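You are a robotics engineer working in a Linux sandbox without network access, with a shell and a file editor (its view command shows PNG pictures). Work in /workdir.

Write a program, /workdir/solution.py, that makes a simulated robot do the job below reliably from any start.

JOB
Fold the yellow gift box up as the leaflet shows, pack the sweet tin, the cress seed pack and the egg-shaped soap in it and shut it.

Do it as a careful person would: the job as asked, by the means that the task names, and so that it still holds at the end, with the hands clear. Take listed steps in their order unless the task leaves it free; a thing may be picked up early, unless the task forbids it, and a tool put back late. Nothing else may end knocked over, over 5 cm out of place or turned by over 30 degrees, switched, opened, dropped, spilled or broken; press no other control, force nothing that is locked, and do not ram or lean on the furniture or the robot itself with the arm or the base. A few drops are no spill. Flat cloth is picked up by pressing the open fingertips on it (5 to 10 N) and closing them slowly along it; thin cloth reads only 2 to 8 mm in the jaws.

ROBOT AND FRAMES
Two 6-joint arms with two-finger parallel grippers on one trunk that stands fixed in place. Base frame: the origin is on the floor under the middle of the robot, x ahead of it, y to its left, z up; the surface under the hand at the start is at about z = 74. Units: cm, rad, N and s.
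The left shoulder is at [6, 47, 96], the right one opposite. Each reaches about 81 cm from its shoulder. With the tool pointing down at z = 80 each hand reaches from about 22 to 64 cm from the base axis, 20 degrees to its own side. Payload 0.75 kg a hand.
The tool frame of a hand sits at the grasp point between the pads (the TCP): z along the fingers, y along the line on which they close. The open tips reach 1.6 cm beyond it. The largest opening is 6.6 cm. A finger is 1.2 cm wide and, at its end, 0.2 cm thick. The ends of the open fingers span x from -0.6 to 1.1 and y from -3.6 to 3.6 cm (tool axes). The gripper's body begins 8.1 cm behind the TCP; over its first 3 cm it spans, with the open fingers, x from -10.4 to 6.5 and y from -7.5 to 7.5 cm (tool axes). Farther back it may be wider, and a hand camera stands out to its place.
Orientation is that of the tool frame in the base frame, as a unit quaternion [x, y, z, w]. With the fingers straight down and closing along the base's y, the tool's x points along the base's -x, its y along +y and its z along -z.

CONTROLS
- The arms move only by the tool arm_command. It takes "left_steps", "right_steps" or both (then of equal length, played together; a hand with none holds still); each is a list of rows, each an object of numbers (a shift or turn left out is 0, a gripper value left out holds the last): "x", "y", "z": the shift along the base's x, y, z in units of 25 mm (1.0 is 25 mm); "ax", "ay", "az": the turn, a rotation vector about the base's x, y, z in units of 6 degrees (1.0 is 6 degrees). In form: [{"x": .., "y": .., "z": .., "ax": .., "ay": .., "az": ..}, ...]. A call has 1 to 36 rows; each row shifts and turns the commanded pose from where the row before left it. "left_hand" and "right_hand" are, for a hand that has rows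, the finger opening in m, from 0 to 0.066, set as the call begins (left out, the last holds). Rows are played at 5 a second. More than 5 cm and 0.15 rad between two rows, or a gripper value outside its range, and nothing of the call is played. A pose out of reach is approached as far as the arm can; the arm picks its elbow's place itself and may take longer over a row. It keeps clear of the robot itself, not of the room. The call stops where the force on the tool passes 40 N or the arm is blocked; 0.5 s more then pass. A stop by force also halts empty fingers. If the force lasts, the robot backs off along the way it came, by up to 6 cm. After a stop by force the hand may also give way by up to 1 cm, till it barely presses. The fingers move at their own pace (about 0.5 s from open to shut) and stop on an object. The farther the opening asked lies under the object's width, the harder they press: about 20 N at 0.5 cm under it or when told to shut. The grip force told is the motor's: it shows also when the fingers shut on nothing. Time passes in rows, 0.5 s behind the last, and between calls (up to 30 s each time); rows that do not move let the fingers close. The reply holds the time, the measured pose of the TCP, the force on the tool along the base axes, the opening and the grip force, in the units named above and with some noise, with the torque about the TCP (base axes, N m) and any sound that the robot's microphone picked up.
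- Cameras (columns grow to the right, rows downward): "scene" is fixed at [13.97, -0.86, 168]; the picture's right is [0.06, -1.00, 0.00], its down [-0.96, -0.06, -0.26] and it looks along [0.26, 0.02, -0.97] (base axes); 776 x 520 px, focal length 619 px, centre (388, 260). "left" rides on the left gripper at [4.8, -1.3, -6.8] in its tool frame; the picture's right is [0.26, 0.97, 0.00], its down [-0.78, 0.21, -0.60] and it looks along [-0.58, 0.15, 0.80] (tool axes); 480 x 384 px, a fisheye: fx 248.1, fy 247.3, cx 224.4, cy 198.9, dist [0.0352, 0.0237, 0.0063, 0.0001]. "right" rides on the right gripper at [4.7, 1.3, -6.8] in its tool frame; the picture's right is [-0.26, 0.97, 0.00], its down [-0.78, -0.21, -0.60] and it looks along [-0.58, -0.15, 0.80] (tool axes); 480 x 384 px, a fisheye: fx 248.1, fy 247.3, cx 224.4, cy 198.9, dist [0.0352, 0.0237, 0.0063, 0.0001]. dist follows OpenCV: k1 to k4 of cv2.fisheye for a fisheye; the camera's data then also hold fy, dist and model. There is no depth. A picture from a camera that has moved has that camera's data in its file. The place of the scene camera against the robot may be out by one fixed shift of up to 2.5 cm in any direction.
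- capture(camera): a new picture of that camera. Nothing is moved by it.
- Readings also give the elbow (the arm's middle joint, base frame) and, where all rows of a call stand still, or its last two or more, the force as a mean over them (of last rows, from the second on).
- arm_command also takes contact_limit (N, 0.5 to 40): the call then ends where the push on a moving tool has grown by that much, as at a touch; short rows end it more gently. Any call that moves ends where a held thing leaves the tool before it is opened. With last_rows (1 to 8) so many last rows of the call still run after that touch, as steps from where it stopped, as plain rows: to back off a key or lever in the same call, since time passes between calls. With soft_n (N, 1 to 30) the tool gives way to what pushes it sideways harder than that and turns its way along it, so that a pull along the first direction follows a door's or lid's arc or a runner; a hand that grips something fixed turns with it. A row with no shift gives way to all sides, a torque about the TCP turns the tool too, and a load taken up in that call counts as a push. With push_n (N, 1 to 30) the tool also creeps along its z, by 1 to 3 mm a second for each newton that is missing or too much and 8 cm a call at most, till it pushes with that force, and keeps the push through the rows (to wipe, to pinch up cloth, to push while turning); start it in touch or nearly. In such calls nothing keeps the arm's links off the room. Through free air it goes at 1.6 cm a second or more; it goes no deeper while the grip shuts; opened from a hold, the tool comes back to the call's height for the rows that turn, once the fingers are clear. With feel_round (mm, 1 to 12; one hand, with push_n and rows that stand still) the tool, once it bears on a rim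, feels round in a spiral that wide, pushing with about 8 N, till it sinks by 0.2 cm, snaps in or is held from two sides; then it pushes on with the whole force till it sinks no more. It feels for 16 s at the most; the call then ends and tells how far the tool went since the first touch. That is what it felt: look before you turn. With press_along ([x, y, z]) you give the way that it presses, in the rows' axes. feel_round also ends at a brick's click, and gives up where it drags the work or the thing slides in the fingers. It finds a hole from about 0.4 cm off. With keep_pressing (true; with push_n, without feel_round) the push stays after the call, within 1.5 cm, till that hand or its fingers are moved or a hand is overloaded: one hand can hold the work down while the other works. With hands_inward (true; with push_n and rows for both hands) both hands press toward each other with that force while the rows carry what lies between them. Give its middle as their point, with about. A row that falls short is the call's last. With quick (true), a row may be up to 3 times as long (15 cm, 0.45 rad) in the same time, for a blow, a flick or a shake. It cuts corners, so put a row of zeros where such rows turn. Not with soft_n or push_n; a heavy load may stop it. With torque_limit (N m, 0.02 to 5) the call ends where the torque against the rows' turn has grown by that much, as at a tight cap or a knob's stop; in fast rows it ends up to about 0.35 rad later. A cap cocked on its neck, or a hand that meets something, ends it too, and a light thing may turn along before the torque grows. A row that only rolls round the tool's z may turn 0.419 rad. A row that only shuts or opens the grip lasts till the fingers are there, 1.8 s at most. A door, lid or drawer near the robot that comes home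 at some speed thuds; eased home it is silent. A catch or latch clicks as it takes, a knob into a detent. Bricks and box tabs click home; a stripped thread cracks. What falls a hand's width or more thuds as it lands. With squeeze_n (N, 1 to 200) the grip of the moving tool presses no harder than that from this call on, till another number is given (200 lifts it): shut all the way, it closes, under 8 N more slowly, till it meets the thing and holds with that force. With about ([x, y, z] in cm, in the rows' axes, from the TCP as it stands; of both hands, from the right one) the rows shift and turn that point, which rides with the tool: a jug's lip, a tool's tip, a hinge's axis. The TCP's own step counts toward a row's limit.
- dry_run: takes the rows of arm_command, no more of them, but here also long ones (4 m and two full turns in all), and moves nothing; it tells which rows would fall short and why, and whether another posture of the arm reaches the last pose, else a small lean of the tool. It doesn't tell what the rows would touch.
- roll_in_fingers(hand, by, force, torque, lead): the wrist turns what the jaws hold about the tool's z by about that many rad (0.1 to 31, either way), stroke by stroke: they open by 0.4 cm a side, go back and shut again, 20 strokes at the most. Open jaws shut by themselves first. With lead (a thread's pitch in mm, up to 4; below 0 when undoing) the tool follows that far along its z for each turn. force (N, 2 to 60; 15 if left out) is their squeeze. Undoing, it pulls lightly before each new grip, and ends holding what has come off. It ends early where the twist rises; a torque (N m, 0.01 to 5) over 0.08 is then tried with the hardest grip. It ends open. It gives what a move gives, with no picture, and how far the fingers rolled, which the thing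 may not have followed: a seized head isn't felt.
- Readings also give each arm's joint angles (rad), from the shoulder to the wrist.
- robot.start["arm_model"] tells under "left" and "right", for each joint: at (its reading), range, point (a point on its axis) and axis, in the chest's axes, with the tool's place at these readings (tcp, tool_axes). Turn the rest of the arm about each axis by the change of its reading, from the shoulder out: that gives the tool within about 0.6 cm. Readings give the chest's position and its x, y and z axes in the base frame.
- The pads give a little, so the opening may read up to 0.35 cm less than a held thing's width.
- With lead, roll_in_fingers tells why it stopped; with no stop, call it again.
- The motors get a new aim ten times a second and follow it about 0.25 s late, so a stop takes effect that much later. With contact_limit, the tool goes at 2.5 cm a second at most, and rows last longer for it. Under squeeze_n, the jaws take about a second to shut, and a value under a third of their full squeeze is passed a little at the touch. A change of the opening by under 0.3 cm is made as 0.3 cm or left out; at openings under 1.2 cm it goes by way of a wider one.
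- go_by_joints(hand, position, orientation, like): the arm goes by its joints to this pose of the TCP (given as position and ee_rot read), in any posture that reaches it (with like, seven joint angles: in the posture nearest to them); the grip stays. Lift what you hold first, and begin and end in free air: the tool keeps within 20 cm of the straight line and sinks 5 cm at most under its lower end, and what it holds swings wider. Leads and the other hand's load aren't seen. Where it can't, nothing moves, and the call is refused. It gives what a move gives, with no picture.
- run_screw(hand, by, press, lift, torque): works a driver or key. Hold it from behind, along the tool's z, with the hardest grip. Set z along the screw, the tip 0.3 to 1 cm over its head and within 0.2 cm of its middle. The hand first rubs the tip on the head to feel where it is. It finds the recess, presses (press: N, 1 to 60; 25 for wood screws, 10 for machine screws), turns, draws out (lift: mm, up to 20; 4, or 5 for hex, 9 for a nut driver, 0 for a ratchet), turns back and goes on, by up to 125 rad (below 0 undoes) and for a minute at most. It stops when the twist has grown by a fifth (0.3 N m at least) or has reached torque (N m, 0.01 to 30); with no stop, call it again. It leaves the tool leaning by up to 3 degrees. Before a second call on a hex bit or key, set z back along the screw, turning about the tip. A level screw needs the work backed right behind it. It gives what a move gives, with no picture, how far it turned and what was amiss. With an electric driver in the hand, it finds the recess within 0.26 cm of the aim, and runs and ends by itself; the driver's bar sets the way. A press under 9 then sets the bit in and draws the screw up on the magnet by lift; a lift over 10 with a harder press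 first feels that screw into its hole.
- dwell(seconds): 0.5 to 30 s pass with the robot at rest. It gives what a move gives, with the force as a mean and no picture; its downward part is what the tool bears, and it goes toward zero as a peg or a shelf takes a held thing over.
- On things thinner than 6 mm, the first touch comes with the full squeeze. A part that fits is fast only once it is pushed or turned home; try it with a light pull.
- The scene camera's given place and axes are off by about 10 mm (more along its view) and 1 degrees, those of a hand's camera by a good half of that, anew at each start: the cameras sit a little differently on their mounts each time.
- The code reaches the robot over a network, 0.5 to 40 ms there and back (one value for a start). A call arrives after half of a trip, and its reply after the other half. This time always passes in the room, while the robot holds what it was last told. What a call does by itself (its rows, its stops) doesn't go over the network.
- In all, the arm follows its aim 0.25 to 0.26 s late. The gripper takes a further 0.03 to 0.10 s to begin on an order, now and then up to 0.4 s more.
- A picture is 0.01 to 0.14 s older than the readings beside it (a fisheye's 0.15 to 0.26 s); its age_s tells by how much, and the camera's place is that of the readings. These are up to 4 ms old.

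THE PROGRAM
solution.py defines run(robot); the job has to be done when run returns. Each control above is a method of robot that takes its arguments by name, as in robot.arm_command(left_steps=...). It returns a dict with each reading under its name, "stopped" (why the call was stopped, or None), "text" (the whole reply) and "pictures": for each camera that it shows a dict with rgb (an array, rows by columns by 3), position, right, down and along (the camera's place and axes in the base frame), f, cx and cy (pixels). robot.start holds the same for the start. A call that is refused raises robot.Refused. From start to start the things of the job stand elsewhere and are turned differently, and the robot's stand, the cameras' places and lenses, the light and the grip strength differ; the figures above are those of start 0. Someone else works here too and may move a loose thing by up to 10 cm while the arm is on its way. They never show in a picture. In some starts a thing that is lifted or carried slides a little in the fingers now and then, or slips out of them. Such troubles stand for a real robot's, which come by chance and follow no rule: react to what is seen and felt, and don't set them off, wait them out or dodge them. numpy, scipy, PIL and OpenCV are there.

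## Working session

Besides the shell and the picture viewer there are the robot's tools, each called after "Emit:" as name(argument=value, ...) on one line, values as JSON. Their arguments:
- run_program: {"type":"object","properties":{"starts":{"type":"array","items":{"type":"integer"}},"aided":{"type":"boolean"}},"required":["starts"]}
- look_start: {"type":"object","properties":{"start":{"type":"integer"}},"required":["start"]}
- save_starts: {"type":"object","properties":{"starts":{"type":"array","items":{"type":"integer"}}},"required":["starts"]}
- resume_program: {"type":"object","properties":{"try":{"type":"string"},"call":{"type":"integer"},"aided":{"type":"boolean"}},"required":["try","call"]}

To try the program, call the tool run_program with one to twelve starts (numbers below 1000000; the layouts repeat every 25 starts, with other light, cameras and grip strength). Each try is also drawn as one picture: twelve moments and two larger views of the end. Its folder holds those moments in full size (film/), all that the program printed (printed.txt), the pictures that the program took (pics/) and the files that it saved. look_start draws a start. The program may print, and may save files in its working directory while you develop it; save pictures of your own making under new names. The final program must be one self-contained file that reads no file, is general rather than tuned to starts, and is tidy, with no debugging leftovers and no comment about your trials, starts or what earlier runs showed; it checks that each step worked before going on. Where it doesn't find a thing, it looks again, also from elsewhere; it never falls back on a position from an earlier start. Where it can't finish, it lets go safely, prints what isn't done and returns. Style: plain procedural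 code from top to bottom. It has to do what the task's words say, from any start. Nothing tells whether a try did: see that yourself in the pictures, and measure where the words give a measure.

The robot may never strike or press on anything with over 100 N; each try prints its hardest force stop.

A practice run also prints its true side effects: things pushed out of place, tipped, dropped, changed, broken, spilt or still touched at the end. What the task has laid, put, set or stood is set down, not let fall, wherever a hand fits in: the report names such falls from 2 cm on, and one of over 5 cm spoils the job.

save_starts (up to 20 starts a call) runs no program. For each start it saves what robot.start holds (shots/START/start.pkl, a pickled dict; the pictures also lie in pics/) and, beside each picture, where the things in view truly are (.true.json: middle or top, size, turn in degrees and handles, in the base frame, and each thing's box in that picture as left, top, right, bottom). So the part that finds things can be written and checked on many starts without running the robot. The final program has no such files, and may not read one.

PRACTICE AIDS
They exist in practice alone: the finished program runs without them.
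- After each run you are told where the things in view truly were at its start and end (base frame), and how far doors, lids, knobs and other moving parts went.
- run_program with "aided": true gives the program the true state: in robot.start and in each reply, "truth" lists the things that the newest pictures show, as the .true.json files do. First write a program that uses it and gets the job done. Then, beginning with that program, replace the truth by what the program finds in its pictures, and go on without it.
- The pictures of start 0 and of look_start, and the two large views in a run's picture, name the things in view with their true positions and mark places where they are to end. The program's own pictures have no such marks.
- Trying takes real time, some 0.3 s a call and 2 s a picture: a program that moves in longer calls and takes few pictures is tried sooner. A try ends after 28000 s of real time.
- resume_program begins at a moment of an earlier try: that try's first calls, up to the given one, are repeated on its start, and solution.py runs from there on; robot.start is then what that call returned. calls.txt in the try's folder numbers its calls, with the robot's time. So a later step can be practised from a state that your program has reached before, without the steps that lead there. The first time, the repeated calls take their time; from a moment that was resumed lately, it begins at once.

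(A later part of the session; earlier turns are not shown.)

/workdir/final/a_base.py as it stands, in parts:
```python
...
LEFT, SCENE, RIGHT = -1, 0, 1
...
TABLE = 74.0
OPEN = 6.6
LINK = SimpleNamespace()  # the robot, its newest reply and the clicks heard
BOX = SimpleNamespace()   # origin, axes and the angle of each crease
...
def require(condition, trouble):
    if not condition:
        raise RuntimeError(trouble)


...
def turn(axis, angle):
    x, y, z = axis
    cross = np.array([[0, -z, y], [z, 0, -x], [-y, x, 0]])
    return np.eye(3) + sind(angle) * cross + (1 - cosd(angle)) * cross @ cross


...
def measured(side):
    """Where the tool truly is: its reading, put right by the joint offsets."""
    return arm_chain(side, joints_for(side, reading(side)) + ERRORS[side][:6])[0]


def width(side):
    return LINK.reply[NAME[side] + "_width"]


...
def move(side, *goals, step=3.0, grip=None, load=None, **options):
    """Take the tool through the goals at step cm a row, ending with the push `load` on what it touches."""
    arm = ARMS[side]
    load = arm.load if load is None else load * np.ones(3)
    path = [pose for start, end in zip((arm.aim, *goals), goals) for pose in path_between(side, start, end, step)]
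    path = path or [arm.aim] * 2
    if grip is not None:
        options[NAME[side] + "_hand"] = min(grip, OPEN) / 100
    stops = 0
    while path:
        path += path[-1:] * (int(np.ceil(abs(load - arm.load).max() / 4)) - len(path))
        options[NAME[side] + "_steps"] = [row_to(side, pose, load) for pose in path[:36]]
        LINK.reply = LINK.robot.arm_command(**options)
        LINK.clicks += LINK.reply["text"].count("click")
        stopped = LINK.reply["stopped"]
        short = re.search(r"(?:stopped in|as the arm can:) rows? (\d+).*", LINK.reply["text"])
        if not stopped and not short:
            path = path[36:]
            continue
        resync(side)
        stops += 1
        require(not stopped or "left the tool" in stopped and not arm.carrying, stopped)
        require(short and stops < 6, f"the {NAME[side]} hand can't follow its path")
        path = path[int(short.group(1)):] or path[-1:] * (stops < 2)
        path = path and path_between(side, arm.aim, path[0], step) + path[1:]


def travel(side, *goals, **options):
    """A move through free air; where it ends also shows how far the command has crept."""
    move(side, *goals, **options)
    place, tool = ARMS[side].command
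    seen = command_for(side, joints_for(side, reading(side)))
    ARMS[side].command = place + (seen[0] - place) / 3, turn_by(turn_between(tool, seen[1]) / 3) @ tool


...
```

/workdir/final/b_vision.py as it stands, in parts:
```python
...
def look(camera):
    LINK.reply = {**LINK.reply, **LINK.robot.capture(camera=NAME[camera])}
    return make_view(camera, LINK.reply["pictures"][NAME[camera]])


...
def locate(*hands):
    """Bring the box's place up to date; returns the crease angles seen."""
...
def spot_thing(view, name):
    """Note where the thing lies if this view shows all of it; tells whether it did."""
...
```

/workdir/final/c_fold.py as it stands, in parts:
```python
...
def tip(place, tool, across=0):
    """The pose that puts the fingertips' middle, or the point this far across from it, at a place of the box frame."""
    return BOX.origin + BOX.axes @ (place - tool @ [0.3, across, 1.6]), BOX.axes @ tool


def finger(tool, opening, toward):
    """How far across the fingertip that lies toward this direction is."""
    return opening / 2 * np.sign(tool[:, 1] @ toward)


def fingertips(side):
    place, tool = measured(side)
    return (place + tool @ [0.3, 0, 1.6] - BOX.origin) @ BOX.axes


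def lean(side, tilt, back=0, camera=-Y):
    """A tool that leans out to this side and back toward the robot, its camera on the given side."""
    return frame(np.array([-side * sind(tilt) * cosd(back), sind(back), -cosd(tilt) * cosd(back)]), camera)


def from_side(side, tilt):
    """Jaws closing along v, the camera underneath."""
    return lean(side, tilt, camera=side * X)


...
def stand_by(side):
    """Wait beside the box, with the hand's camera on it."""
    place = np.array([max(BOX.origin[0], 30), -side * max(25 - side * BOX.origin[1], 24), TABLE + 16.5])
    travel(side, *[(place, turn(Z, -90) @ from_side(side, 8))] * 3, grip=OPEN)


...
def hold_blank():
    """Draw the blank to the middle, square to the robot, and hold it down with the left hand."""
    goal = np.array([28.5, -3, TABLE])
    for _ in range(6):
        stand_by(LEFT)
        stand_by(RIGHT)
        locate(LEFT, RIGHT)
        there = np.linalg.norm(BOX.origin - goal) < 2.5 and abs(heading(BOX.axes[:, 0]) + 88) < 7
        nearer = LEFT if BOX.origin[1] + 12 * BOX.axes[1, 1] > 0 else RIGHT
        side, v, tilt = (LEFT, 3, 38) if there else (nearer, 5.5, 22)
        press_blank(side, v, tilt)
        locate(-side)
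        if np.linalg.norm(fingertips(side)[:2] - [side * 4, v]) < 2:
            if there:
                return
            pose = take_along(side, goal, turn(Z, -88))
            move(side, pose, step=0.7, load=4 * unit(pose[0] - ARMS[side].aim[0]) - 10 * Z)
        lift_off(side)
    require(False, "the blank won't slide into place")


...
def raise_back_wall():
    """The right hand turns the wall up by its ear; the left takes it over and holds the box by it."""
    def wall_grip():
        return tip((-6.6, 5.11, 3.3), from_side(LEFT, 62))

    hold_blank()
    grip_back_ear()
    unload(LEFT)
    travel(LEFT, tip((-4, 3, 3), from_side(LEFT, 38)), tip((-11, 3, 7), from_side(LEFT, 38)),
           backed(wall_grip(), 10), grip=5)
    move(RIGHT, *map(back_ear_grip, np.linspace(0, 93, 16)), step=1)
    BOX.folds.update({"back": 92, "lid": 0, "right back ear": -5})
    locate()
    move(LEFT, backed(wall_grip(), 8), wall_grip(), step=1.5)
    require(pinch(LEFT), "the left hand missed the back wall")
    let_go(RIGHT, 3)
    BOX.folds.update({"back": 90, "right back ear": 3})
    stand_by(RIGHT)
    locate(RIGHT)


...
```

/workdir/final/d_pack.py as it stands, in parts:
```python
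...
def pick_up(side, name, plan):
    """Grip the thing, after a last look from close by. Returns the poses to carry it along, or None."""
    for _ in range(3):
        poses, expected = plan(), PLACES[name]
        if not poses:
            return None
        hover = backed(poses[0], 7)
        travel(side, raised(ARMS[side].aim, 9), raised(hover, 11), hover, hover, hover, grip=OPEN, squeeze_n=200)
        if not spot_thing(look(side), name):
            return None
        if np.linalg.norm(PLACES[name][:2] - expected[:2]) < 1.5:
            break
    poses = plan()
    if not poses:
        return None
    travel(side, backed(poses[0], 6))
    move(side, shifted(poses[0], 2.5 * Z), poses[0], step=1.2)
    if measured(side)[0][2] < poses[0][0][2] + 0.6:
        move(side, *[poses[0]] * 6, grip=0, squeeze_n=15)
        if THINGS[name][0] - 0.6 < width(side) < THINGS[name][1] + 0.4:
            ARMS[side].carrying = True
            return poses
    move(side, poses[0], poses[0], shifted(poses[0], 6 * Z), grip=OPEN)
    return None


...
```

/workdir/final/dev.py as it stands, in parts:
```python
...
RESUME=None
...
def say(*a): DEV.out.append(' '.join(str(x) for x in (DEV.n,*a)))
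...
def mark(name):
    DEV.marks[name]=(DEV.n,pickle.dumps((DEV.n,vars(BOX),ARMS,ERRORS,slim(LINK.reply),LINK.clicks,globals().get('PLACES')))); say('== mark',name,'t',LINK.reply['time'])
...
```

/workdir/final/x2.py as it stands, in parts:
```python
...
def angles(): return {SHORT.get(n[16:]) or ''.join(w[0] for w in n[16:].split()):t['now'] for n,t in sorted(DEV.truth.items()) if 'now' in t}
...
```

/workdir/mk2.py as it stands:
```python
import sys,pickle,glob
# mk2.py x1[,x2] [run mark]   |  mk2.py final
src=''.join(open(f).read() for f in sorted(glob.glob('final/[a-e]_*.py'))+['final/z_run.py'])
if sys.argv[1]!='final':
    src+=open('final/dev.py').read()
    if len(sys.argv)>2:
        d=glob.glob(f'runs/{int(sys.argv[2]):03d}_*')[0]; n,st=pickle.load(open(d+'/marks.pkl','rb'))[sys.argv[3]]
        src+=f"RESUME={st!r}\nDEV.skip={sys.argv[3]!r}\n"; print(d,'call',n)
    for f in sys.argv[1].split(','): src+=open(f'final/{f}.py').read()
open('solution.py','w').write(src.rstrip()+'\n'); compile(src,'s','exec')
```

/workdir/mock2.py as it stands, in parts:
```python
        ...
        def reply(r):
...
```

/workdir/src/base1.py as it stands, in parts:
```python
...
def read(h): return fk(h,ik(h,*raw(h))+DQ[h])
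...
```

```bash
cd /workdir && python - <<'E'
s=open('final/a_base.py').read()
s=s.replace('''        require(not stopped or "left the tool" in stopped and not arm.carrying, stopped)
''','''        require(not stopped or "left the tool" in stopped, stopped)
        if stopped and arm.carrying:
            arm.carrying = False
            return
''')
open('final/a_base.py','w').write(s)
s=open('final/c_fold.py').read()
s=s.replace("goal = np.array([28.5, -3, TABLE])","goal = np.array([28.5, -6, TABLE])").replace("+ 88) < 7","+ 90) < 6").replace("turn(Z, -88)","turn(Z, -90)").replace("(LEFT, 3, 38) if there","(LEFT, 7.2, 38) if there")
s=s.replace("tip((-4, 3, 3), from_side(LEFT, 38)), tip((-11, 3, 7)","tip((-4, 7.2, 3), from_side(LEFT, 38)), tip((-11, 6, 7)")
open('final/c_fold.py','w').write(s)
s=open('final/d_pack.py').read()
s=s.replace("if not spot_thing(look(side), name):","if not any(spot_thing(look(camera), name) for camera in (side, SCENE)):")
open('final/d_pack.py','w').write(s)
E
cat > final/x3.py <<'E'
def outer_tip():
    tl=BOX.axes.T@measured(RIGHT)[1]; p=fingertips(RIGHT)+tl[:,1]*finger(tl,width(RIGHT),X); return f"u{p[0]-12.96:+.2f} w{p[2]:.2f} o{width(RIGHT):.1f} f{LINK.reply['right_finger_force']:.0f} |"
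def trial(k,tilt,press,grip,sq,bite,ease=None):
    tool=lean(RIGHT,tilt); outer=finger(tool,OPEN,X); P=lambda u,w:tip((u,7.2,w),tool,outer); T=[]
    travel(RIGHT,P(13.42,2.5),P(13.42,1),grip=OPEN,squeeze_n=200)
    move(RIGHT,P(13.42,press),step=.4); T.append(outer_tip())
    if ease is None: move(RIGHT,*[P(13.42,press)]*(2 if sq>20 else 4),grip=grip,squeeze_n=sq)
    else: move(RIGHT,*[P(13.42,press)]*4,P(13.42,ease),step=.062,grip=grip,squeeze_n=sq)
    T.append(outer_tip())
    move(RIGHT,P(13.42-bite,press if ease is None else ease),P(13.42-bite,.7),step=.4); T.append(outer_tip())
    look(RIGHT); A=angles(); say('T',k,*T,'ear',A['rbe'])
    move(RIGHT,P(13.42,.8),P(14.5,1.5),grip=OPEN,squeeze_n=200)
VAR=[(4,-.3,4.5,200,.5),(4,-.3,3.5,200,.5),(4,-.3,3.5,7.5,.5),(4,-.6,4,200,.5),(4,-.15,3.5,5,.5),(4,-.5,0,2,.6,.1),(8,-.3,4,200,.5),(2.5,-.3,4.5,200,1.2),(4,-.3,5,200,0),(13,-.3,4,200,.5)]
def main():
    if not RESUME:
        for s in('prepare','clear_table','hold_blank'): globals()[s](); mark(s)
    for rep in range(2):
        for k,v in enumerate(VAR):
            trial(k,*v)
            if k%5==4: stand_by(RIGHT); locate(RIGHT)
E
python mk2.py x2 && python mock2.py 3 2 1 10 15 | cut -c1-200; python mk2.py x2,x3
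```

```text
2 pick_up:1015<set_aside:1064<clear_table:1204 {'l reach': 2.42}
2 grip_back_ear:765<raise_back_wall:779 {'r rail-table': 1.19}
2 grip_back_ear:766<raise_back_wall:779 {'r rail-table': 1.17}
1 grip_back_ear:765<raise_back_wall:779 {'r rail-table': 1.19}
1 grip_back_ear:766<raise_back_wall:779 {'r rail-table': 1.17}
10 grip_back_ear:765<raise_back_wall:779 {'r rail-table': 1.19}
10 grip_back_ear:766<raise_back_wall:779 {'r rail-table': 1.17}
15 grip_back_ear:765<raise_back_wall:779 {'r rail-table': 1.19}
15 grip_back_ear:766<raise_back_wall:779 {'r rail-table': 1.17}
```

Emit:
run_program(starts=[2,1,10,15,13,14], aided=true)

```text
start 2: the program ran to its end; ended at 490 s after 276 calls; force stops 0; side effects: gift box is still touched; gift box lid is still touched; picture: runs/048_start2/film.png
truly, at the start (base frame, cm): yellow gift box middle [36.9, 15.9, 74.1], turned -91.0 degrees; sweet tin middle [52.0, 24.2, 75.1], turned -77.0 degrees; yellow gift box inside top [37.3, 15.9, 74.2], turned -91.0 degrees; cress seed pack middle [45.0, 33.0, 74.9], turned 53.0 degrees; egg-shaped soap middle [43.5, -16.5, 74.9], turned 101.0 degrees; yellow gift box left inner wall middle [37.2, 32.7, 74.1], turned to 0.0 degrees (shut 90.0, open 0.0); yellow gift box left wall top middle [37.1, 29.9, 74.1], turned to 0.0 degrees (shut 90.0, open 0.0); yellow gift box left outer wall middle [37.1, 27.1, 74.1], turned to 0.0 degrees (shut 90.0, open 0.0); yellow gift box left back ear middle [44.6, 26.3, 74.1], turned to 0.0 degrees (shut 90.0, open 0.0); yellow gift box left front ear middle [29.6, 26.5, 74.1], turned to -0.0 degrees (shut 90.0, open 0.0); yellow gift box left lid wing middle [52.5, 25.4, 74.1], turned to -0.0 degrees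 (shut 90.0, open 0.0); yellow gift box right inner wall middle [36.7, -0.9, 74.1], turned to -0.0 degrees (shut 90.0, open 0.0); yellow gift box right front ear middle [29.3, 5.4, 74.1], turned to -0.0 degrees (shut 90.0, open 0.0); yellow gift box right wall top middle [36.8, 1.9, 74.1], turned to -0.0 degrees (shut 90.0, open 0.0); yellow gift box right outer wall middle [36.8, 4.7, 74.1], turned to -0.0 degrees (shut 90.0, open 0.0); yellow gift box back wall middle [44.7, 15.8, 74.1], turned to -0.0 degrees (shut 90.0, open 0.0)
truly, at the end (base frame, cm): yellow gift box middle [29.6, -5.8, 74.1], turned -86.0 degrees; sweet tin middle [45.6, -46.0, 74.9], turned -78.0 degrees; yellow gift box inside top [30.0, -5.7, 74.2], turned -86.0 degrees; cress seed pack middle [54.3, -45.6, 74.9], turned -37.0 degrees; egg-shaped soap middle [36.4, -46.0, 74.9], turned 60.0 degrees; yellow gift box back wall middle [37.3, -5.2, 74.1], turned to -0.0 degrees (shut 90.0, open 0.0); yellow gift box left back ear middle [36.4, 5.3, 74.1], turned to 0.7 degrees (shut 90.0, open 0.0); yellow gift box lid middle [44.9, -4.7, 74.1], turned to 0.0 degrees (shut 90.0, open 0.0); yellow gift box left lid wing middle [44.4, 4.9, 74.1], turned to 0.5 degrees (shut 90.0, open 0.0); yellow gift box left outer wall middle [28.9, 5.4, 74.1], turned to 0.2 degrees (shut 90.0, open 0.0); yellow gift box left wall top middle [28.7, 8.2, 74.1], turned to -0.0 degrees (shut 90.0, open 0.0); yellow gift box left inner wall middle [28.5, 11.0, 74.1], turned to -0.0 degrees (shut 90.0, open 0.0); yellow gift box right back ear middle [37.8, -15.8, 74.1], turned to 0.0 degrees (shut 90.0, open 0.0); yellow gift box front wall middle [22.0, -6.3, 74.1], turned to 0.2 degrees (shut 90.0, open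 0.0); yellow gift box tuck flap middle [52.1, -4.2, 74.1], turned to 0.0 degrees (shut 90.0, open 0.0); yellow gift box right lid wing middle [45.7, -14.4, 74.1], turned to 0.3 degrees (shut 90.0, open 0.0)
truly, parts that move: yellow gift box left inner wall turns from 90 (shut) to 0 (open) degrees: 0 at the start, 0 to 0 on the way, -0 at the end; yellow gift box left wall top turns from 90 (shut) to 0 (open) degrees: 0 at the start, 0 to 0 on the way, -0 at the end; yellow gift box left outer wall turns from 90 (shut) to 0 (open) degrees: 0 at the start, 0 to 0.2 on the way, 0.2 at the end; yellow gift box left back ear turns from 90 (shut) to 0 (open) degrees: 0 at the start, 0 to 0.7 on the way, 0.7 at the end; yellow gift box left front ear turns from 90 (shut) to 0 (open) degrees: -0 at the start, -0 to -0 on the way, 0 at the end; yellow gift box left lid wing turns from 90 (shut) to 0 (open) degrees: -0 at the start, -0 to 0.5 on the way, 0.5 at the end; yellow gift box right inner wall turns from 90 (shut) to 0 (open) degrees: -0 at the start, -0 to 0.1 on the way, -0 at the end; yellow gift box right front ear turns from 90 (shut) to 0 (open) degrees: -0 at the start, -0 to 0.3 on the way, 0.3 at the end

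start 1: the program ran to its end; ended at 341 s after 184 calls; force stops 0; side effects: none; picture: runs/048_start1/film.png
truly, at the start (base frame, cm): yellow gift box middle [29.3, -13.2, 74.1], turned -67.0 degrees; sweet tin middle [35.6, 13.5, 74.9], turned 12.0 degrees; yellow gift box inside top [29.7, -13.0, 74.2], turned -67.0 degrees; cress seed pack middle [32.6, 22.7, 74.9], turned -89.0 degrees; egg-shaped soap middle [43.2, -31.6, 74.9], turned -1.0 degrees; yellow gift box left lid wing middle [39.8, 1.7, 74.1], turned to 0.0 degrees (shut 90.0, open 0.0); yellow gift box left back ear middle [32.1, -0.5, 74.1], turned to 0.0 degrees (shut 90.0, open 0.0); yellow gift box left inner wall middle [22.8, 2.3, 74.1], turned to -0.0 degrees (shut 90.0, open 0.0); yellow gift box left wall top middle [23.8, -0.3, 74.1], turned to -0.0 degrees (shut 90.0, open 0.0); yellow gift box left outer wall middle [24.9, -2.9, 74.1], turned to -0.0 degrees (shut 90.0, open 0.0); yellow gift box lid middle [43.4, -7.2, 74.1], turned to -0.0 degrees (shut 90.0, open 0.0); yellow gift box back wall middle [36.4, -10.2, 74.1], turned to -0.0 degrees (shut 90.0, open 0.0); yellow gift box tuck flap middle [50.1, -4.4, 74.1], turned to -0.0 degrees (shut 90.0, open 0.0); yellow gift box left front ear middle [18.3, -6.4, 74.1], turned to -0.0 degrees (shut 90.0, open 0.0); yellow gift box right outer wall middle [33.7, -23.5, 74.1], turned to -0.0 degrees (shut 90.0, open 0.0); yellow gift box front wall middle [22.2, -16.2, 74.1], turned to 0.0 degrees (shut 90.0, open 0.0)
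truly, at the end (base frame, cm): yellow gift box middle [27.0, -7.8, 74.1], turned -75.0 degrees; sweet tin middle [44.9, -46.5, 74.9], turned 16.0 degrees; yellow gift box inside top [27.4, -7.7, 74.2], turned -75.0 degrees; cress seed pack middle [53.8, -46.6, 74.9], turned -91.0 degrees; egg-shaped soap middle [35.6, -45.8, 74.9], turned -2.0 degrees; yellow gift box right inner wall middle [31.3, -24.1, 74.1], turned to -0.0 degrees (shut 90.0, open 0.0); yellow gift box right wall top middle [30.6, -21.4, 74.1], turned to -0.0 degrees (shut 90.0, open 0.0); yellow gift box right outer wall middle [29.8, -18.7, 74.1], turned to 0.0 degrees (shut 90.0, open 0.0); yellow gift box right front ear middle [22.4, -19.9, 74.1], turned to 0.0 degrees (shut 90.0, open 0.0); yellow gift box right back ear middle [37.0, -16.1, 74.1], turned to 0.2 degrees (shut 90.0, open 0.0); yellow gift box left inner wall middle [22.7, 8.4, 74.1], turned to 0.0 degrees (shut 90.0, open 0.0); yellow gift box left wall top middle [23.4, 5.7, 74.1], turned to 0.0 degrees (shut 90.0, open 0.0); yellow gift box left back ear middle [31.6, 4.3, 74.1], turned to 0.4 degrees (shut 90.0, open 0.0); yellow gift box left lid wing middle [39.5, 5.4, 74.1], turned to 0.3 degrees (shut 90.0, open 0.0); yellow gift box left outer wall middle [24.1, 3.0, 74.1], turned to 0.1 degrees (shut 90.0, open 0.0); yellow gift box right lid wing middle [44.4, -13.3, 74.1], turned to 0.2 degrees (shut 90.0, open 0.0)
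truly, parts that move: yellow gift box left lid wing turns from 90 (shut) to 0 (open) degrees: 0 at the start, 0 to 0.3 on the way, 0.3 at the end; yellow gift box left back ear turns from 90 (shut) to 0 (open) degrees: 0 at the start, 0 to 0.4 on the way, 0.4 at the end; yellow gift box left inner wall turns from 90 (shut) to 0 (open) degrees: -0 at the start, -0 to -0 on the way, 0 at the end; yellow gift box left wall top turns from 90 (shut) to 0 (open) degrees: -0 at the start, -0 to -0 on the way, 0 at the end; yellow gift box left outer wall turns from 90 (shut) to 0 (open) degrees: -0 at the start, -0 to 0.1 on the way, 0.1 at the end; yellow gift box lid turns from 90 (shut) to 0 (open) degrees: -0 at the start, -0 to 0.1 on the way, 0 at the end; yellow gift box back wall turns from 90 (shut) to 0 (open) degrees: -0 at the start, -0 to -0 on the way, -0 at the end; yellow gift box tuck flap turns from 90 (shut) to 0 (open) degrees: -0 at the start, -0 to -0 on the way, -0 at the end
FAILED 184 RuntimeError("the blank won't slide into place")

start 10: the program ran to its end; ended at 484 s after 264 calls; force stops 0; side effects: gift box is still touched; gift box lid is still touched; picture: runs/048_start10/film.png
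truly, at the start (base frame, cm): yellow gift box middle [24.3, 8.6, 74.1], turned -98.0 degrees; sweet tin middle [38.8, 30.8, 74.9], turned -180.0 degrees; yellow gift box inside top [24.7, 8.6, 74.2], turned -98.0 degrees; cress seed pack middle [48.5, 22.4, 74.9], turned -132.0 degrees; egg-shaped soap middle [44.7, -17.7, 74.9], turned -87.0 degrees; yellow gift box right lid wing middle [38.3, -3.0, 74.1], turned to 0.0 degrees (shut 90.0, open 0.0); yellow gift box right back ear middle [30.3, -2.8, 74.1], turned to 0.0 degrees (shut 90.0, open 0.0); yellow gift box lid middle [39.4, 6.6, 74.1], turned to -0.0 degrees (shut 90.0, open 0.0); yellow gift box back wall middle [31.9, 7.6, 74.1], turned to -0.0 degrees (shut 90.0, open 0.0); yellow gift box right outer wall middle [22.8, -2.5, 74.1], turned to -0.0 degrees (shut 90.0, open 0.0); yellow gift box right wall top middle [22.4, -5.3, 74.1], turned to -0.0 degrees (shut 90.0, open 0.0); yellow gift box right inner wall middle [22.0, -8.0, 74.1], turned to -0.0 degrees (shut 90.0, open 0.0); yellow gift box tuck flap middle [46.6, 5.6, 74.1], turned to -0.0 degrees (shut 90.0, open 0.0); yellow gift box right front ear middle [15.4, -0.8, 74.1], turned to -0.0 degrees (shut 90.0, open 0.0); yellow gift box left lid wing middle [40.9, 16.2, 74.1], turned to 0.0 degrees (shut 90.0, open 0.0); yellow gift box left back ear middle [33.1, 18.1, 74.1], turned to 0.0 degrees (shut 90.0, open 0.0)
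truly, at the end (base frame, cm): yellow gift box middle [29.6, -4.7, 74.1], turned -83.0 degrees; sweet tin middle [53.9, -47.3, 74.9], turned 180.0 degrees; yellow gift box inside top [30.0, -4.6, 74.2], turned -83.0 degrees; cress seed pack middle [44.5, -46.6, 74.9], turned 155.0 degrees; egg-shaped soap middle [35.9, -46.6, 74.9], turned -122.0 degrees; yellow gift box back wall middle [37.3, -3.8, 74.1], turned to 0.0 degrees (shut 90.0, open 0.0); yellow gift box left back ear middle [35.9, 6.7, 74.1], turned to 1.0 degrees (shut 90.0, open 0.0); yellow gift box lid middle [44.8, -2.9, 74.1], turned to -0.0 degrees (shut 90.0, open 0.0); yellow gift box left lid wing middle [43.8, 6.7, 74.1], turned to 0.3 degrees (shut 90.0, open 0.0); yellow gift box left outer wall middle [28.3, 6.4, 74.1], turned to 0.3 degrees (shut 90.0, open 0.0); yellow gift box left wall top middle [28.0, 9.3, 74.1], turned to -0.0 degrees (shut 90.0, open 0.0); yellow gift box right back ear middle [38.3, -14.3, 74.1], turned to 0.0 degrees (shut 90.0, open 0.0); yellow gift box left inner wall middle [27.6, 12.0, 74.1], turned to -0.0 degrees (shut 90.0, open 0.0); yellow gift box front wall middle [22.0, -5.6, 74.1], turned to 0.2 degrees (shut 90.0, open 0.0); yellow gift box right lid wing middle [46.1, -12.5, 74.1], turned to 0.5 degrees (shut 90.0, open 0.0); yellow gift box tuck flap middle [52.0, -2.0, 74.1], turned to 0.0 degrees (shut 90.0, open 0.0)
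truly, parts that move: yellow gift box right lid wing turns from 90 (shut) to 0 (open) degrees: 0 at the start, 0 to 0.5 on the way, 0.5 at the end; yellow gift box right back ear turns from 90 (shut) to 0 (open) degrees: 0 at the start, 0 to 11.1 on the way, 0 at the end; yellow gift box lid turns from 90 (shut) to 0 (open) degrees: -0 at the start, -0.1 to 0.1 on the way, -0 at the end; yellow gift box back wall turns from 90 (shut) to 0 (open) degrees: -0 at the start, -0 to 0.1 on the way, 0 at the end; yellow gift box right outer wall turns from 90 (shut) to 0 (open) degrees: -0 at the start, -0 to 0.6 on the way, 0.3 at the end; yellow gift box right wall top turns from 90 (shut) to 0 (open) degrees: -0 at the start, -0.1 to -0 on the way, -0.1 at the end; yellow gift box right inner wall turns from 90 (shut) to 0 (open) degrees: -0 at the start, -0.1 to -0 on the way, -0.1 at the end; yellow gift box tuck flap turns from 90 (shut) to 0 (open) degrees: -0 at the start, -0 to -0 on the way, 0 at the end

start 15: the program ran to its end; ended at 489 s after 262 calls; force stops 0; side effects: gift box is still touched; gift box lid is still touched; picture: runs/048_start15/film.png
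truly, at the start (base frame, cm): yellow gift box middle [35.8, -3.4, 74.1], turned -89.0 degrees; sweet tin middle [44.0, 24.6, 74.9], turned 118.0 degrees; yellow gift box inside top [36.2, -3.4, 74.2], turned -89.0 degrees; cress seed pack middle [55.8, 22.8, 74.9], turned -39.0 degrees; egg-shaped soap middle [47.0, -27.7, 74.9], turned 1.0 degrees; yellow gift box left inner wall middle [35.5, 13.4, 74.1], turned to -0.0 degrees (shut 90.0, open 0.0); yellow gift box left wall top middle [35.5, 10.7, 74.1], turned to -0.0 degrees (shut 90.0, open 0.0); yellow gift box left outer wall middle [35.6, 7.8, 74.1], turned to -0.0 degrees (shut 90.0, open 0.0); yellow gift box left front ear middle [28.1, 7.0, 74.1], turned to -0.0 degrees (shut 90.0, open 0.0); yellow gift box left back ear middle [43.1, 7.3, 74.1], turned to 0.0 degrees (shut 90.0, open 0.0); yellow gift box front wall middle [28.2, -3.5, 74.1], turned to 0.0 degrees (shut 90.0, open 0.0); yellow gift box left lid wing middle [51.1, 6.6, 74.1], turned to 0.0 degrees (shut 90.0, open 0.0); yellow gift box right front ear middle [28.5, -14.1, 74.1], turned to -0.0 degrees (shut 90.0, open 0.0); yellow gift box back wall middle [43.5, -3.2, 74.1], turned to -0.0 degrees (shut 90.0, open 0.0); yellow gift box right outer wall middle [36.1, -14.6, 74.1], turned to -0.0 degrees (shut 90.0, open 0.0); yellow gift box right wall top middle [36.1, -17.4, 74.1], turned to -0.0 degrees (shut 90.0, open 0.0)
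truly, at the end (base frame, cm): yellow gift box middle [31.3, -5.5, 74.1], turned -84.0 degrees; sweet tin middle [52.5, -47.5, 74.9], turned 115.0 degrees; yellow gift box inside top [31.7, -5.4, 74.2], turned -84.0 degrees; cress seed pack middle [43.7, -47.7, 74.9], turned -74.0 degrees; egg-shaped soap middle [34.2, -46.4, 74.9], turned -1.0 degrees; yellow gift box back wall middle [38.9, -4.6, 74.1], turned to 0.0 degrees (shut 90.0, open 0.0); yellow gift box left back ear middle [37.6, 5.9, 74.2], turned to 1.4 degrees (shut 90.0, open 0.0); yellow gift box lid middle [46.5, -3.8, 74.1], turned to 0.0 degrees (shut 90.0, open 0.0); yellow gift box left lid wing middle [45.6, 5.9, 74.1], turned to 0.6 degrees (shut 90.0, open 0.0); yellow gift box left outer wall middle [30.0, 5.7, 74.1], turned to 0.5 degrees (shut 90.0, open 0.0); yellow gift box left wall top middle [29.7, 8.5, 74.1], turned to -0.0 degrees (shut 90.0, open 0.0); yellow gift box right back ear middle [39.9, -15.1, 74.1], turned to 0.4 degrees (shut 90.0, open 0.0); yellow gift box left inner wall middle [29.4, 11.2, 74.2], turned to -0.0 degrees (shut 90.0, open 0.0); yellow gift box front wall middle [23.7, -6.3, 74.1], turned to 0.2 degrees (shut 90.0, open 0.0); yellow gift box tuck flap middle [53.7, -3.0, 74.1], turned to 0.1 degrees (shut 90.0, open 0.0); yellow gift box right lid wing middle [47.7, -13.4, 74.1], turned to 0.4 degrees (shut 90.0, open 0.0)
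truly, parts that move: yellow gift box left inner wall turns from 90 (shut) to 0 (open) degrees: -0 at the start, -0 to -0 on the way, -0 at the end; yellow gift box left wall top turns from 90 (shut) to 0 (open) degrees: -0 at the start, -0.1 to -0 on the way, -0 at the end; yellow gift box left outer wall turns from 90 (shut) to 0 (open) degrees: -0 at the start, -0 to 0.6 on the way, 0.5 at the end; yellow gift box left front ear turns from 90 (shut) to 0 (open) degrees: -0 at the start, -0 to 0.5 on the way, 0.4 at the end; yellow gift box left back ear turns from 90 (shut) to 0 (open) degrees: 0 at the start, 0 to 1.4 on the way, 1.4 at the end; yellow gift box front wall turns from 90 (shut) to 0 (open) degrees: 0 at the start, 0 to 0.3 on the way, 0.2 at the end; yellow gift box left lid wing turns from 90 (shut) to 0 (open) degrees: 0 at the start, 0 to 0.6 on the way, 0.6 at the end; yellow gift box right front ear turns from 90 (shut) to 0 (open) degrees: -0 at the start, -0 to -0 on the way, 0 at the end

start 13: the program ran to its end; ended at 516 s after 278 calls; force stops 0; side effects: gift box is still touched; gift box lid is still touched; picture: runs/048_start13/film.png
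truly, at the start (base frame, cm): yellow gift box middle [40.2, -9.6, 74.1], turned -64.0 degrees; sweet tin middle [40.4, 20.3, 74.9], turned 137.0 degrees; yellow gift box inside top [40.5, -9.4, 74.2], turned -64.0 degrees; cress seed pack middle [31.3, 17.3, 74.9], turned -10.0 degrees; egg-shaped soap middle [61.6, -29.1, 74.9], turned 120.0 degrees; yellow gift box left inner wall middle [32.8, 5.5, 74.1], turned to -0.0 degrees (shut 90.0, open 0.0); yellow gift box left wall top middle [34.0, 3.0, 74.1], turned to -0.0 degrees (shut 90.0, open 0.0); yellow gift box left outer wall middle [35.2, 0.5, 74.1], turned to -0.0 degrees (shut 90.0, open 0.0); yellow gift box left back ear middle [42.3, 3.2, 74.1], turned to 0.0 degrees (shut 90.0, open 0.0); yellow gift box left front ear middle [28.8, -3.4, 74.1], turned to -0.0 degrees (shut 90.0, open 0.0); yellow gift box left lid wing middle [49.8, 5.9, 74.1], turned to 0.0 degrees (shut 90.0, open 0.0); yellow gift box front wall middle [33.3, -12.9, 74.1], turned to 0.0 degrees (shut 90.0, open 0.0); yellow gift box back wall middle [47.1, -6.2, 74.1], turned to -0.0 degrees (shut 90.0, open 0.0); yellow gift box lid middle [53.9, -2.8, 74.1], turned to -0.0 degrees (shut 90.0, open 0.0); yellow gift box right front ear middle [38.0, -22.3, 74.1], turned to -0.0 degrees (shut 90.0, open 0.0); yellow gift box tuck flap middle [60.4, 0.4, 74.1], turned to -0.0 degrees (shut 90.0, open 0.0)
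truly, at the end (base frame, cm): yellow gift box middle [29.6, -6.7, 74.1], turned -86.0 degrees; sweet tin middle [53.0, -47.3, 74.9], turned 137.0 degrees; yellow gift box inside top [30.0, -6.7, 74.2], turned -86.0 degrees; cress seed pack middle [43.6, -46.6, 74.9], turned -32.0 degrees; egg-shaped soap middle [34.7, -46.8, 74.9], turned 146.0 degrees; yellow gift box back wall middle [37.3, -6.2, 74.1], turned to -0.0 degrees (shut 90.0, open 0.0); yellow gift box left back ear middle [36.4, 4.3, 74.1], turned to 0.7 degrees (shut 90.0, open 0.0); yellow gift box lid middle [44.9, -5.7, 74.1], turned to 0.0 degrees (shut 90.0, open 0.0); yellow gift box left lid wing middle [44.4, 4.0, 74.1], turned to 0.6 degrees (shut 90.0, open 0.0); yellow gift box left outer wall middle [28.9, 4.5, 74.1], turned to 0.3 degrees (shut 90.0, open 0.0); yellow gift box left wall top middle [28.7, 7.3, 74.1], turned to -0.0 degrees (shut 90.0, open 0.0); yellow gift box left inner wall middle [28.5, 10.0, 74.1], turned to -0.0 degrees (shut 90.0, open 0.0); yellow gift box right back ear middle [37.9, -16.7, 74.1], turned to 0.6 degrees (shut 90.0, open 0.0); yellow gift box front wall middle [22.0, -7.2, 74.1], turned to 0.3 degrees (shut 90.0, open 0.0); yellow gift box left front ear middle [21.4, 3.3, 74.1], turned to 0.3 degrees (shut 90.0, open 0.0); yellow gift box tuck flap middle [52.2, -5.2, 74.1], turned to 0.0 degrees (shut 90.0, open 0.0)
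truly, parts that move: yellow gift box left inner wall turns from 90 (shut) to 0 (open) degrees: -0 at the start, -0 to -0 on the way, -0 at the end; yellow gift box left wall top turns from 90 (shut) to 0 (open) degrees: -0 at the start, -0 to 0.1 on the way, -0 at the end; yellow gift box left outer wall turns from 90 (shut) to 0 (open) degrees: -0 at the start, -0 to 0.3 on the way, 0.3 at the end; yellow gift box left back ear turns from 90 (shut) to 0 (open) degrees: 0 at the start, 0 to 0.8 on the way, 0.7 at the end; yellow gift box left front ear turns from 90 (shut) to 0 (open) degrees: -0 at the start, -0 to 0.4 on the way, 0.3 at the end; yellow gift box left lid wing turns from 90 (shut) to 0 (open) degrees: 0 at the start, 0 to 0.7 on the way, 0.6 at the end; yellow gift box front wall turns from 90 (shut) to 0 (open) degrees: 0 at the start, 0 to 0.4 on the way, 0.3 at the end; yellow gift box back wall turns from 90 (shut) to 0 (open) degrees: -0 at the start, -0 to -0 on the way, -0 at the end

start 14: the program ran to its end; ended at 325 s after 184 calls; force stops 0; side effects: none; picture: runs/048_start14/film.png
truly, at the start (base frame, cm): yellow gift box middle [34.0, -13.4, 74.1], turned -58.0 degrees; sweet tin middle [51.6, 8.5, 74.9], turned 92.0 degrees; yellow gift box inside top [34.3, -13.2, 74.2], turned -58.0 degrees; cress seed pack middle [31.8, 8.6, 74.9], turned 88.0 degrees; egg-shaped soap middle [52.0, -30.3, 74.9], turned 117.0 degrees; yellow gift box right wall top middle [41.3, -25.3, 74.1], turned to -0.0 degrees (shut 90.0, open 0.0); yellow gift box right inner wall middle [42.8, -27.7, 74.1], turned to -0.0 degrees (shut 90.0, open 0.0); yellow gift box right outer wall middle [39.9, -22.9, 74.1], turned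 to -0.0 degrees (shut 90.0, open 0.0); yellow gift box right back ear middle [45.9, -18.4, 74.1], turned to 0.0 degrees (shut 90.0, open 0.0); yellow gift box right front ear middle [33.1, -26.3, 74.1], turned to -0.0 degrees (shut 90.0, open 0.0); yellow gift box left back ear middle [34.9, -0.5, 74.1], turned to 0.0 degrees (shut 90.0, open 0.0); yellow gift box left lid wing middle [42.1, 2.9, 74.1], turned to 0.0 degrees (shut 90.0, open 0.0); yellow gift box right lid wing middle [52.2, -13.5, 74.1], turned to 0.0 degrees (shut 90.0, open 0.0); yellow gift box back wall middle [40.6, -9.4, 74.1], turned to -0.0 degrees (shut 90.0, open 0.0); yellow gift box front wall middle [27.5, -17.4, 74.1], turned to 0.0 degrees (shut 90.0, open 0.0); yellow gift box left inner wall middle [25.2, 0.9, 74.1], turned to -0.0 degrees (shut 90.0, open 0.0)
truly, at the end (base frame, cm): yellow gift box middle [27.6, -8.4, 74.1], turned -72.0 degrees; sweet tin middle [45.5, -46.4, 74.9], turned 91.0 degrees; yellow gift box inside top [28.0, -8.2, 74.2], turned -72.0 degrees; cress seed pack middle [54.6, -45.9, 74.9], turned 90.0 degrees; egg-shaped soap middle [36.1, -46.0, 74.9], turned 147.0 degrees; yellow gift box right inner wall middle [32.9, -24.3, 74.1], turned to -0.0 degrees (shut 90.0, open 0.0); yellow gift box right wall top middle [32.0, -21.7, 74.1], turned to -0.0 degrees (shut 90.0, open 0.0); yellow gift box right outer wall middle [31.1, -19.0, 74.1], turned to 0.0 degrees (shut 90.0, open 0.0); yellow gift box right front ear middle [23.7, -20.8, 74.1], turned to 0.0 degrees (shut 90.0, open 0.0); yellow gift box right back ear middle [38.1, -16.0, 74.1], turned to 0.1 degrees (shut 90.0, open 0.0); yellow gift box left inner wall middle [22.3, 7.6, 74.1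], turned to 0.0 degrees (shut 90.0, open 0.0); yellow gift box left back ear middle [31.4, 4.0, 74.1], turned to 0.4 degrees (shut 90.0, open 0.0); yellow gift box left wall top middle [23.2, 4.9, 74.1], turned to 0.0 degrees (shut 90.0, open 0.0); yellow gift box left lid wing middle [39.2, 5.7, 74.1], turned to 0.3 degrees (shut 90.0, open 0.0); yellow gift box front wall middle [20.3, -10.8, 74.1], turned to 0.1 degrees (shut 90.0, open 0.0); yellow gift box left outer wall middle [24.0, 2.3, 74.1], turned to 0.0 degrees (shut 90.0, open 0.0)
truly, parts that move: yellow gift box right wall top turns from 90 (shut) to 0 (open) degrees: -0 at the start, -0 to -0 on the way, -0 at the end; yellow gift box right inner wall turns from 90 (shut) to 0 (open) degrees: -0 at the start, -0 to -0 on the way, -0 at the end; yellow gift box right outer wall turns from 90 (shut) to 0 (open) degrees: -0 at the start, -0 to -0 on the way, 0 at the end; yellow gift box right back ear turns from 90 (shut) to 0 (open) degrees: 0 at the start, 0 to 0.1 on the way, 0.1 at the end; yellow gift box right front ear turns from 90 (shut) to 0 (open) degrees: -0 at the start, -0 to -0 on the way, 0 at the end; yellow gift box left back ear turns from 90 (shut) to 0 (open) degrees: 0 at the start, 0 to 0.4 on the way, 0.4 at the end; yellow gift box left lid wing turns from 90 (shut) to 0 (open) degrees: 0 at the start, 0 to 0.4 on the way, 0.3 at the end; yellow gift box right lid wing turns from 90 (shut) to 0 (open) degrees: 0 at the start, 0 to 0.1 on the way, 0.1 at the end
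FAILED 184 RuntimeError("the blank won't slide into place")
```

```bash
cd /workdir; for k in 0 1 2 3 4 5 6 7 8 9; do for s in 2 10 15 13; do grep " T $k " runs/048_start$s/out.txt | head -1 | cut -d' ' -f3- | sed "s/^/s$s /" | tr '\n' ' '; grep " T $k " runs/048_start$s/out.txt | tail -1 | awk '{print "/",$NF}'; done; done; grep hold_blank runs/048_start1/out.txt | cut -c1-100 | head -8
```

```text
s2 0 u+0.35 w0.03 o6.6 f0 | u-0.11 w0.04 o4.6 f4 | u-0.13 w0.34 o4.6 f2 | ear 3.7 / 3.5
s10 0 u+0.65 w0.07 o6.6 f0 | u+0.09 w0.04 o4.6 f5 | u+0.06 w0.25 o4.6 f3 | ear 3.1 / 3.6
s15 0 u+0.52 w0.10 o6.6 f0 | u+0.11 w0.10 o4.7 f4 | u+0.12 w0.26 o4.7 f2 | ear 2.5 / 2.6
s13 0 u+0.47 w0.14 o6.6 f1 | u+0.26 w0.13 o4.7 f6 | u+0.01 w0.35 o4.6 f2 | ear 2.8 / 3.2
s2 1 u+0.29 w0.03 o6.6 f0 | u-0.18 w0.02 o3.7 f6 | u-0.18 w0.28 o3.6 f4 | ear 4.2 / 2.5
s10 1 u+0.46 w0.04 o6.6 f0 | u-0.04 w0.05 o3.8 f9 | u-0.10 w0.14 o3.6 f5 | ear 2.4 / 2.6
s15 1 u+0.47 w0.11 o6.6 f0 | u+0.01 w0.09 o4.0 f10 | u+0.01 w0.28 o3.8 f5 | ear 3.8 / 2.5
s13 1 u+0.42 w0.11 o6.6 f0 | u-0.04 w0.13 o3.9 f10 | u-0.05 w0.19 o3.7 f5 | ear 2.2 / 1.7
s2 2 u+0.33 w0.03 o6.6 f0 | u-0.17 w0.02 o3.6 f6 | u-0.20 w0.29 o3.6 f3 | ear 4.0 / 3.2
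s10 2 u+0.43 w0.05 o6.6 f0 | u+0.23 w0.03 o4.9 f5 | u-0.10 w0.29 o4.0 f4 | ear 2.9 / 4.1
s15 2 u+0.49 w0.09 o6.6 f1 | u+0.04 w0.09 o4.2 f6 | u-0.01 w0.21 o3.9 f4 | ear 2.8 / 2.9
s13 2 u+0.39 w0.13 o6.6 f1 | u+0.36 w0.10 o5.3 f6 | u-0.06 w0.39 o4.6 f4 | ear 4.1 / 4.1
s2 3 u+0.49 w0.03 o6.6 f1 | u+0.01 w-0.00 o4.2 f6 | u-0.20 w0.28 o4.1 f4 | ear 3.6 / 5.6
s10 3 u+0.56 w0.04 o6.6 f0 | u-0.04 w0.05 o4.2 f6 | u-0.19 w0.30 o4.1 f3 | ear 4.2 / 5.2
s15 3 u+0.39 w0.10 o6.6 f0 | u+0.08 w0.09 o4.3 f6 | u+0.01 w0.19 o4.2 f3 | ear 2.4 / 1.5
s13 3 u+0.43 w0.12 o6.6 f0 | u+0.32 w0.12 o4.3 f7 | u-0.08 w0.29 o4.1 f4 | ear 2.1 / 2.7
s2 4 u+0.44 w0.04 o6.6 f0 | u-0.18 w0.02 o4.1 f4 | u-0.18 w0.17 o4.1 f4 | ear 2.6 / 3.1
s10 4 u+0.52 w0.04 o6.6 f0 | u-0.14 w0.03 o4.8 f3 | u-0.21 w0.40 o4.5 f4 | ear 5.1 / 5.4
s15 4 u+0.41 w0.08 o6.6 f0 | u+0.05 w0.08 o4.9 f4 | u+0.03 w0.29 o4.5 f4 | ear 4.1 / 3.5
s13 4 u+0.51 w0.13 o6.6 f0 | u+0.50 w0.14 o5.7 f4 | u-0.13 w0.53 o4.8 f4 | ear 4.7 / 5.3
s2 5 u+0.37 w0.03 o6.6 f0 | u-0.08 w0.05 o5.2 f1 | u-0.13 w0.46 o5.0 f2 | ear 5.8 / 3.3
s10 5 u+0.53 w0.02 o6.6 f0 | u+0.13 w0.13 o5.4 f2 | u+0.10 w0.37 o5.4 f2 | ear 4.0 / 4.0
s15 5 u+0.32 w0.09 o6.6 f1 | u+0.18 w0.11 o5.6 f2 | u+0.15 w0.26 o5.3 f3 | ear 3.0 / 3.6
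s13 5 u+0.61 w0.12 o6.6 f0 | u+0.06 w0.25 o5.2 f2 | u+0.01 w0.39 o5.2 f2 | ear 3.4 / 2.6
s2 6 u+0.56 w0.04 o6.6 f0 | u-0.13 w0.04 o4.0 f2 | u-0.17 w0.38 o4.1 f3 | ear 5.1 / 4.2
s10 6 u+0.52 w0.06 o6.6 f0 | u-0.04 w0.03 o4.1 f3 | u-0.11 w0.32 o4.1 f5 | ear 6.1 / 6.0
s15 6 u+0.48 w0.11 o6.6 f0 | u+0.14 w0.10 o4.2 f3 | u+0.10 w0.20 o4.2 f4 | ear 2.5 / 3.4
s13 6 u+0.48 w0.15 o6.6 f0 | u+0.30 w0.14 o4.2 f4 | u+0.03 w0.24 o4.1 f3 | ear 2.2 / 3.7
s2 7 u+0.50 w0.03 o6.6 f1 | u-0.14 w0.05 o4.7 f5 | u-0.23 w0.18 o4.7 f4 | ear 2.2 / 2.8
s10 7 u+0.45 w0.06 o6.6 f0 | u-0.13 w0.04 o4.8 f10 | u-0.18 w0.19 o4.7 f5 | ear 2.0 / 3.3
s15 7 u+0.44 w0.07 o6.6 f0 | u-0.04 w0.11 o5.2 f15 | u-0.04 w0.26 o4.8 f6 | ear 3.4 / 3.8
s13 7 u+0.34 w0.14 o6.6 f0 | u-0.03 w0.15 o4.9 f12 | u-0.07 w0.26 o4.7 f5 | ear 3.0 / 3.3
s2 8 u+0.27 w0.02 o6.6 f0 | u-0.11 w0.02 o5.1 f2 | u-0.17 w0.45 o5.0 f0 | ear 1.0 / 1.4
s10 8 u+0.39 w0.05 o6.6 f0 | u-0.13 w0.03 o5.1 f2 | u-0.19 w0.56 o5.0 f0 | ear 7.7 / 1.3
s15 8 u+0.21 w0.11 o6.6 f0 | u-0.02 w0.10 o5.1 f3 | u-0.02 w0.50 o5.0 f1 | ear 6.1 / 4.1
s13 8 u+0.40 w0.15 o6.6 f1 | u+0.16 w0.11 o5.2 f4 | u-0.21 w0.60 o5.0 f0 | ear 1.3 / 5.5
s2 9 u+0.56 w0.08 o6.6 f0 | u-0.21 w0.06 o4.0 f1 | u-0.27 w0.46 o4.1 f3 | ear 6.0 / 8.7
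s10 9 u+0.38 w0.09 o6.6 f0 | u-0.29 w0.08 o4.1 f2 | u-0.32 w0.52 o4.1 f3 | ear 8.8 / 11.1
s15 9 u+0.49 w0.12 o6.6 f0 | u-0.07 w0.11 o4.0 f1 | u-0.11 w0.55 o4.1 f2 | ear 4.4 / 6.2
s13 9 u+0.51 w0.17 o6.6 f0 | u-0.07 w0.17 o4.1 f2 | u-0.13 w0.45 o4.1 f3 | ear 5.6 / 5.6
105 hold_blank [634, 634] at [ 29.5 -13.3] -66 moved [-0.1 -0.1  0.3] ERR [0.3 0.  0.7] tilt 0 
110 hold_blank [514, 514] at [ 29.5 -13. ] -66 moved [0.1 0.2 0.1] ERR [0.2 0.1 0.9] tilt 0 
119 hold_blank [71, 707] at [28.  -9.3] -69 moved [-0.5 -3.3 20.7] ERR [0.2 0.  0.7] tilt 0 
124 hold_blank [467, 466] at [28.  -9.2] -69 moved [0.  0.1 0. ] ERR [0.2 0.  0.7] tilt 0 
133 hold_blank [54, 735] at [27.5 -9. ] -70 moved [-1.  -3.  19.8] ERR [ 0.2 -0.   0.8] tilt 0 
138 hold_blank [458, 458] at [27.5 -8.9] -70 moved [0.  0.1 0.1] ERR [0.2 0.  0.9] tilt 0 
147 hold_blank [62, 730] at [27.4 -8.6] -72 moved [-1.1 -2.6 18.4] ERR [ 0.2 -0.   0.4] tilt 0 
152 hold_blank [467, 467] at [27.6 -8.4] -72 moved [0.2 0.2 0.1] ERR [0.2 0.  0.5] tilt 0 
```

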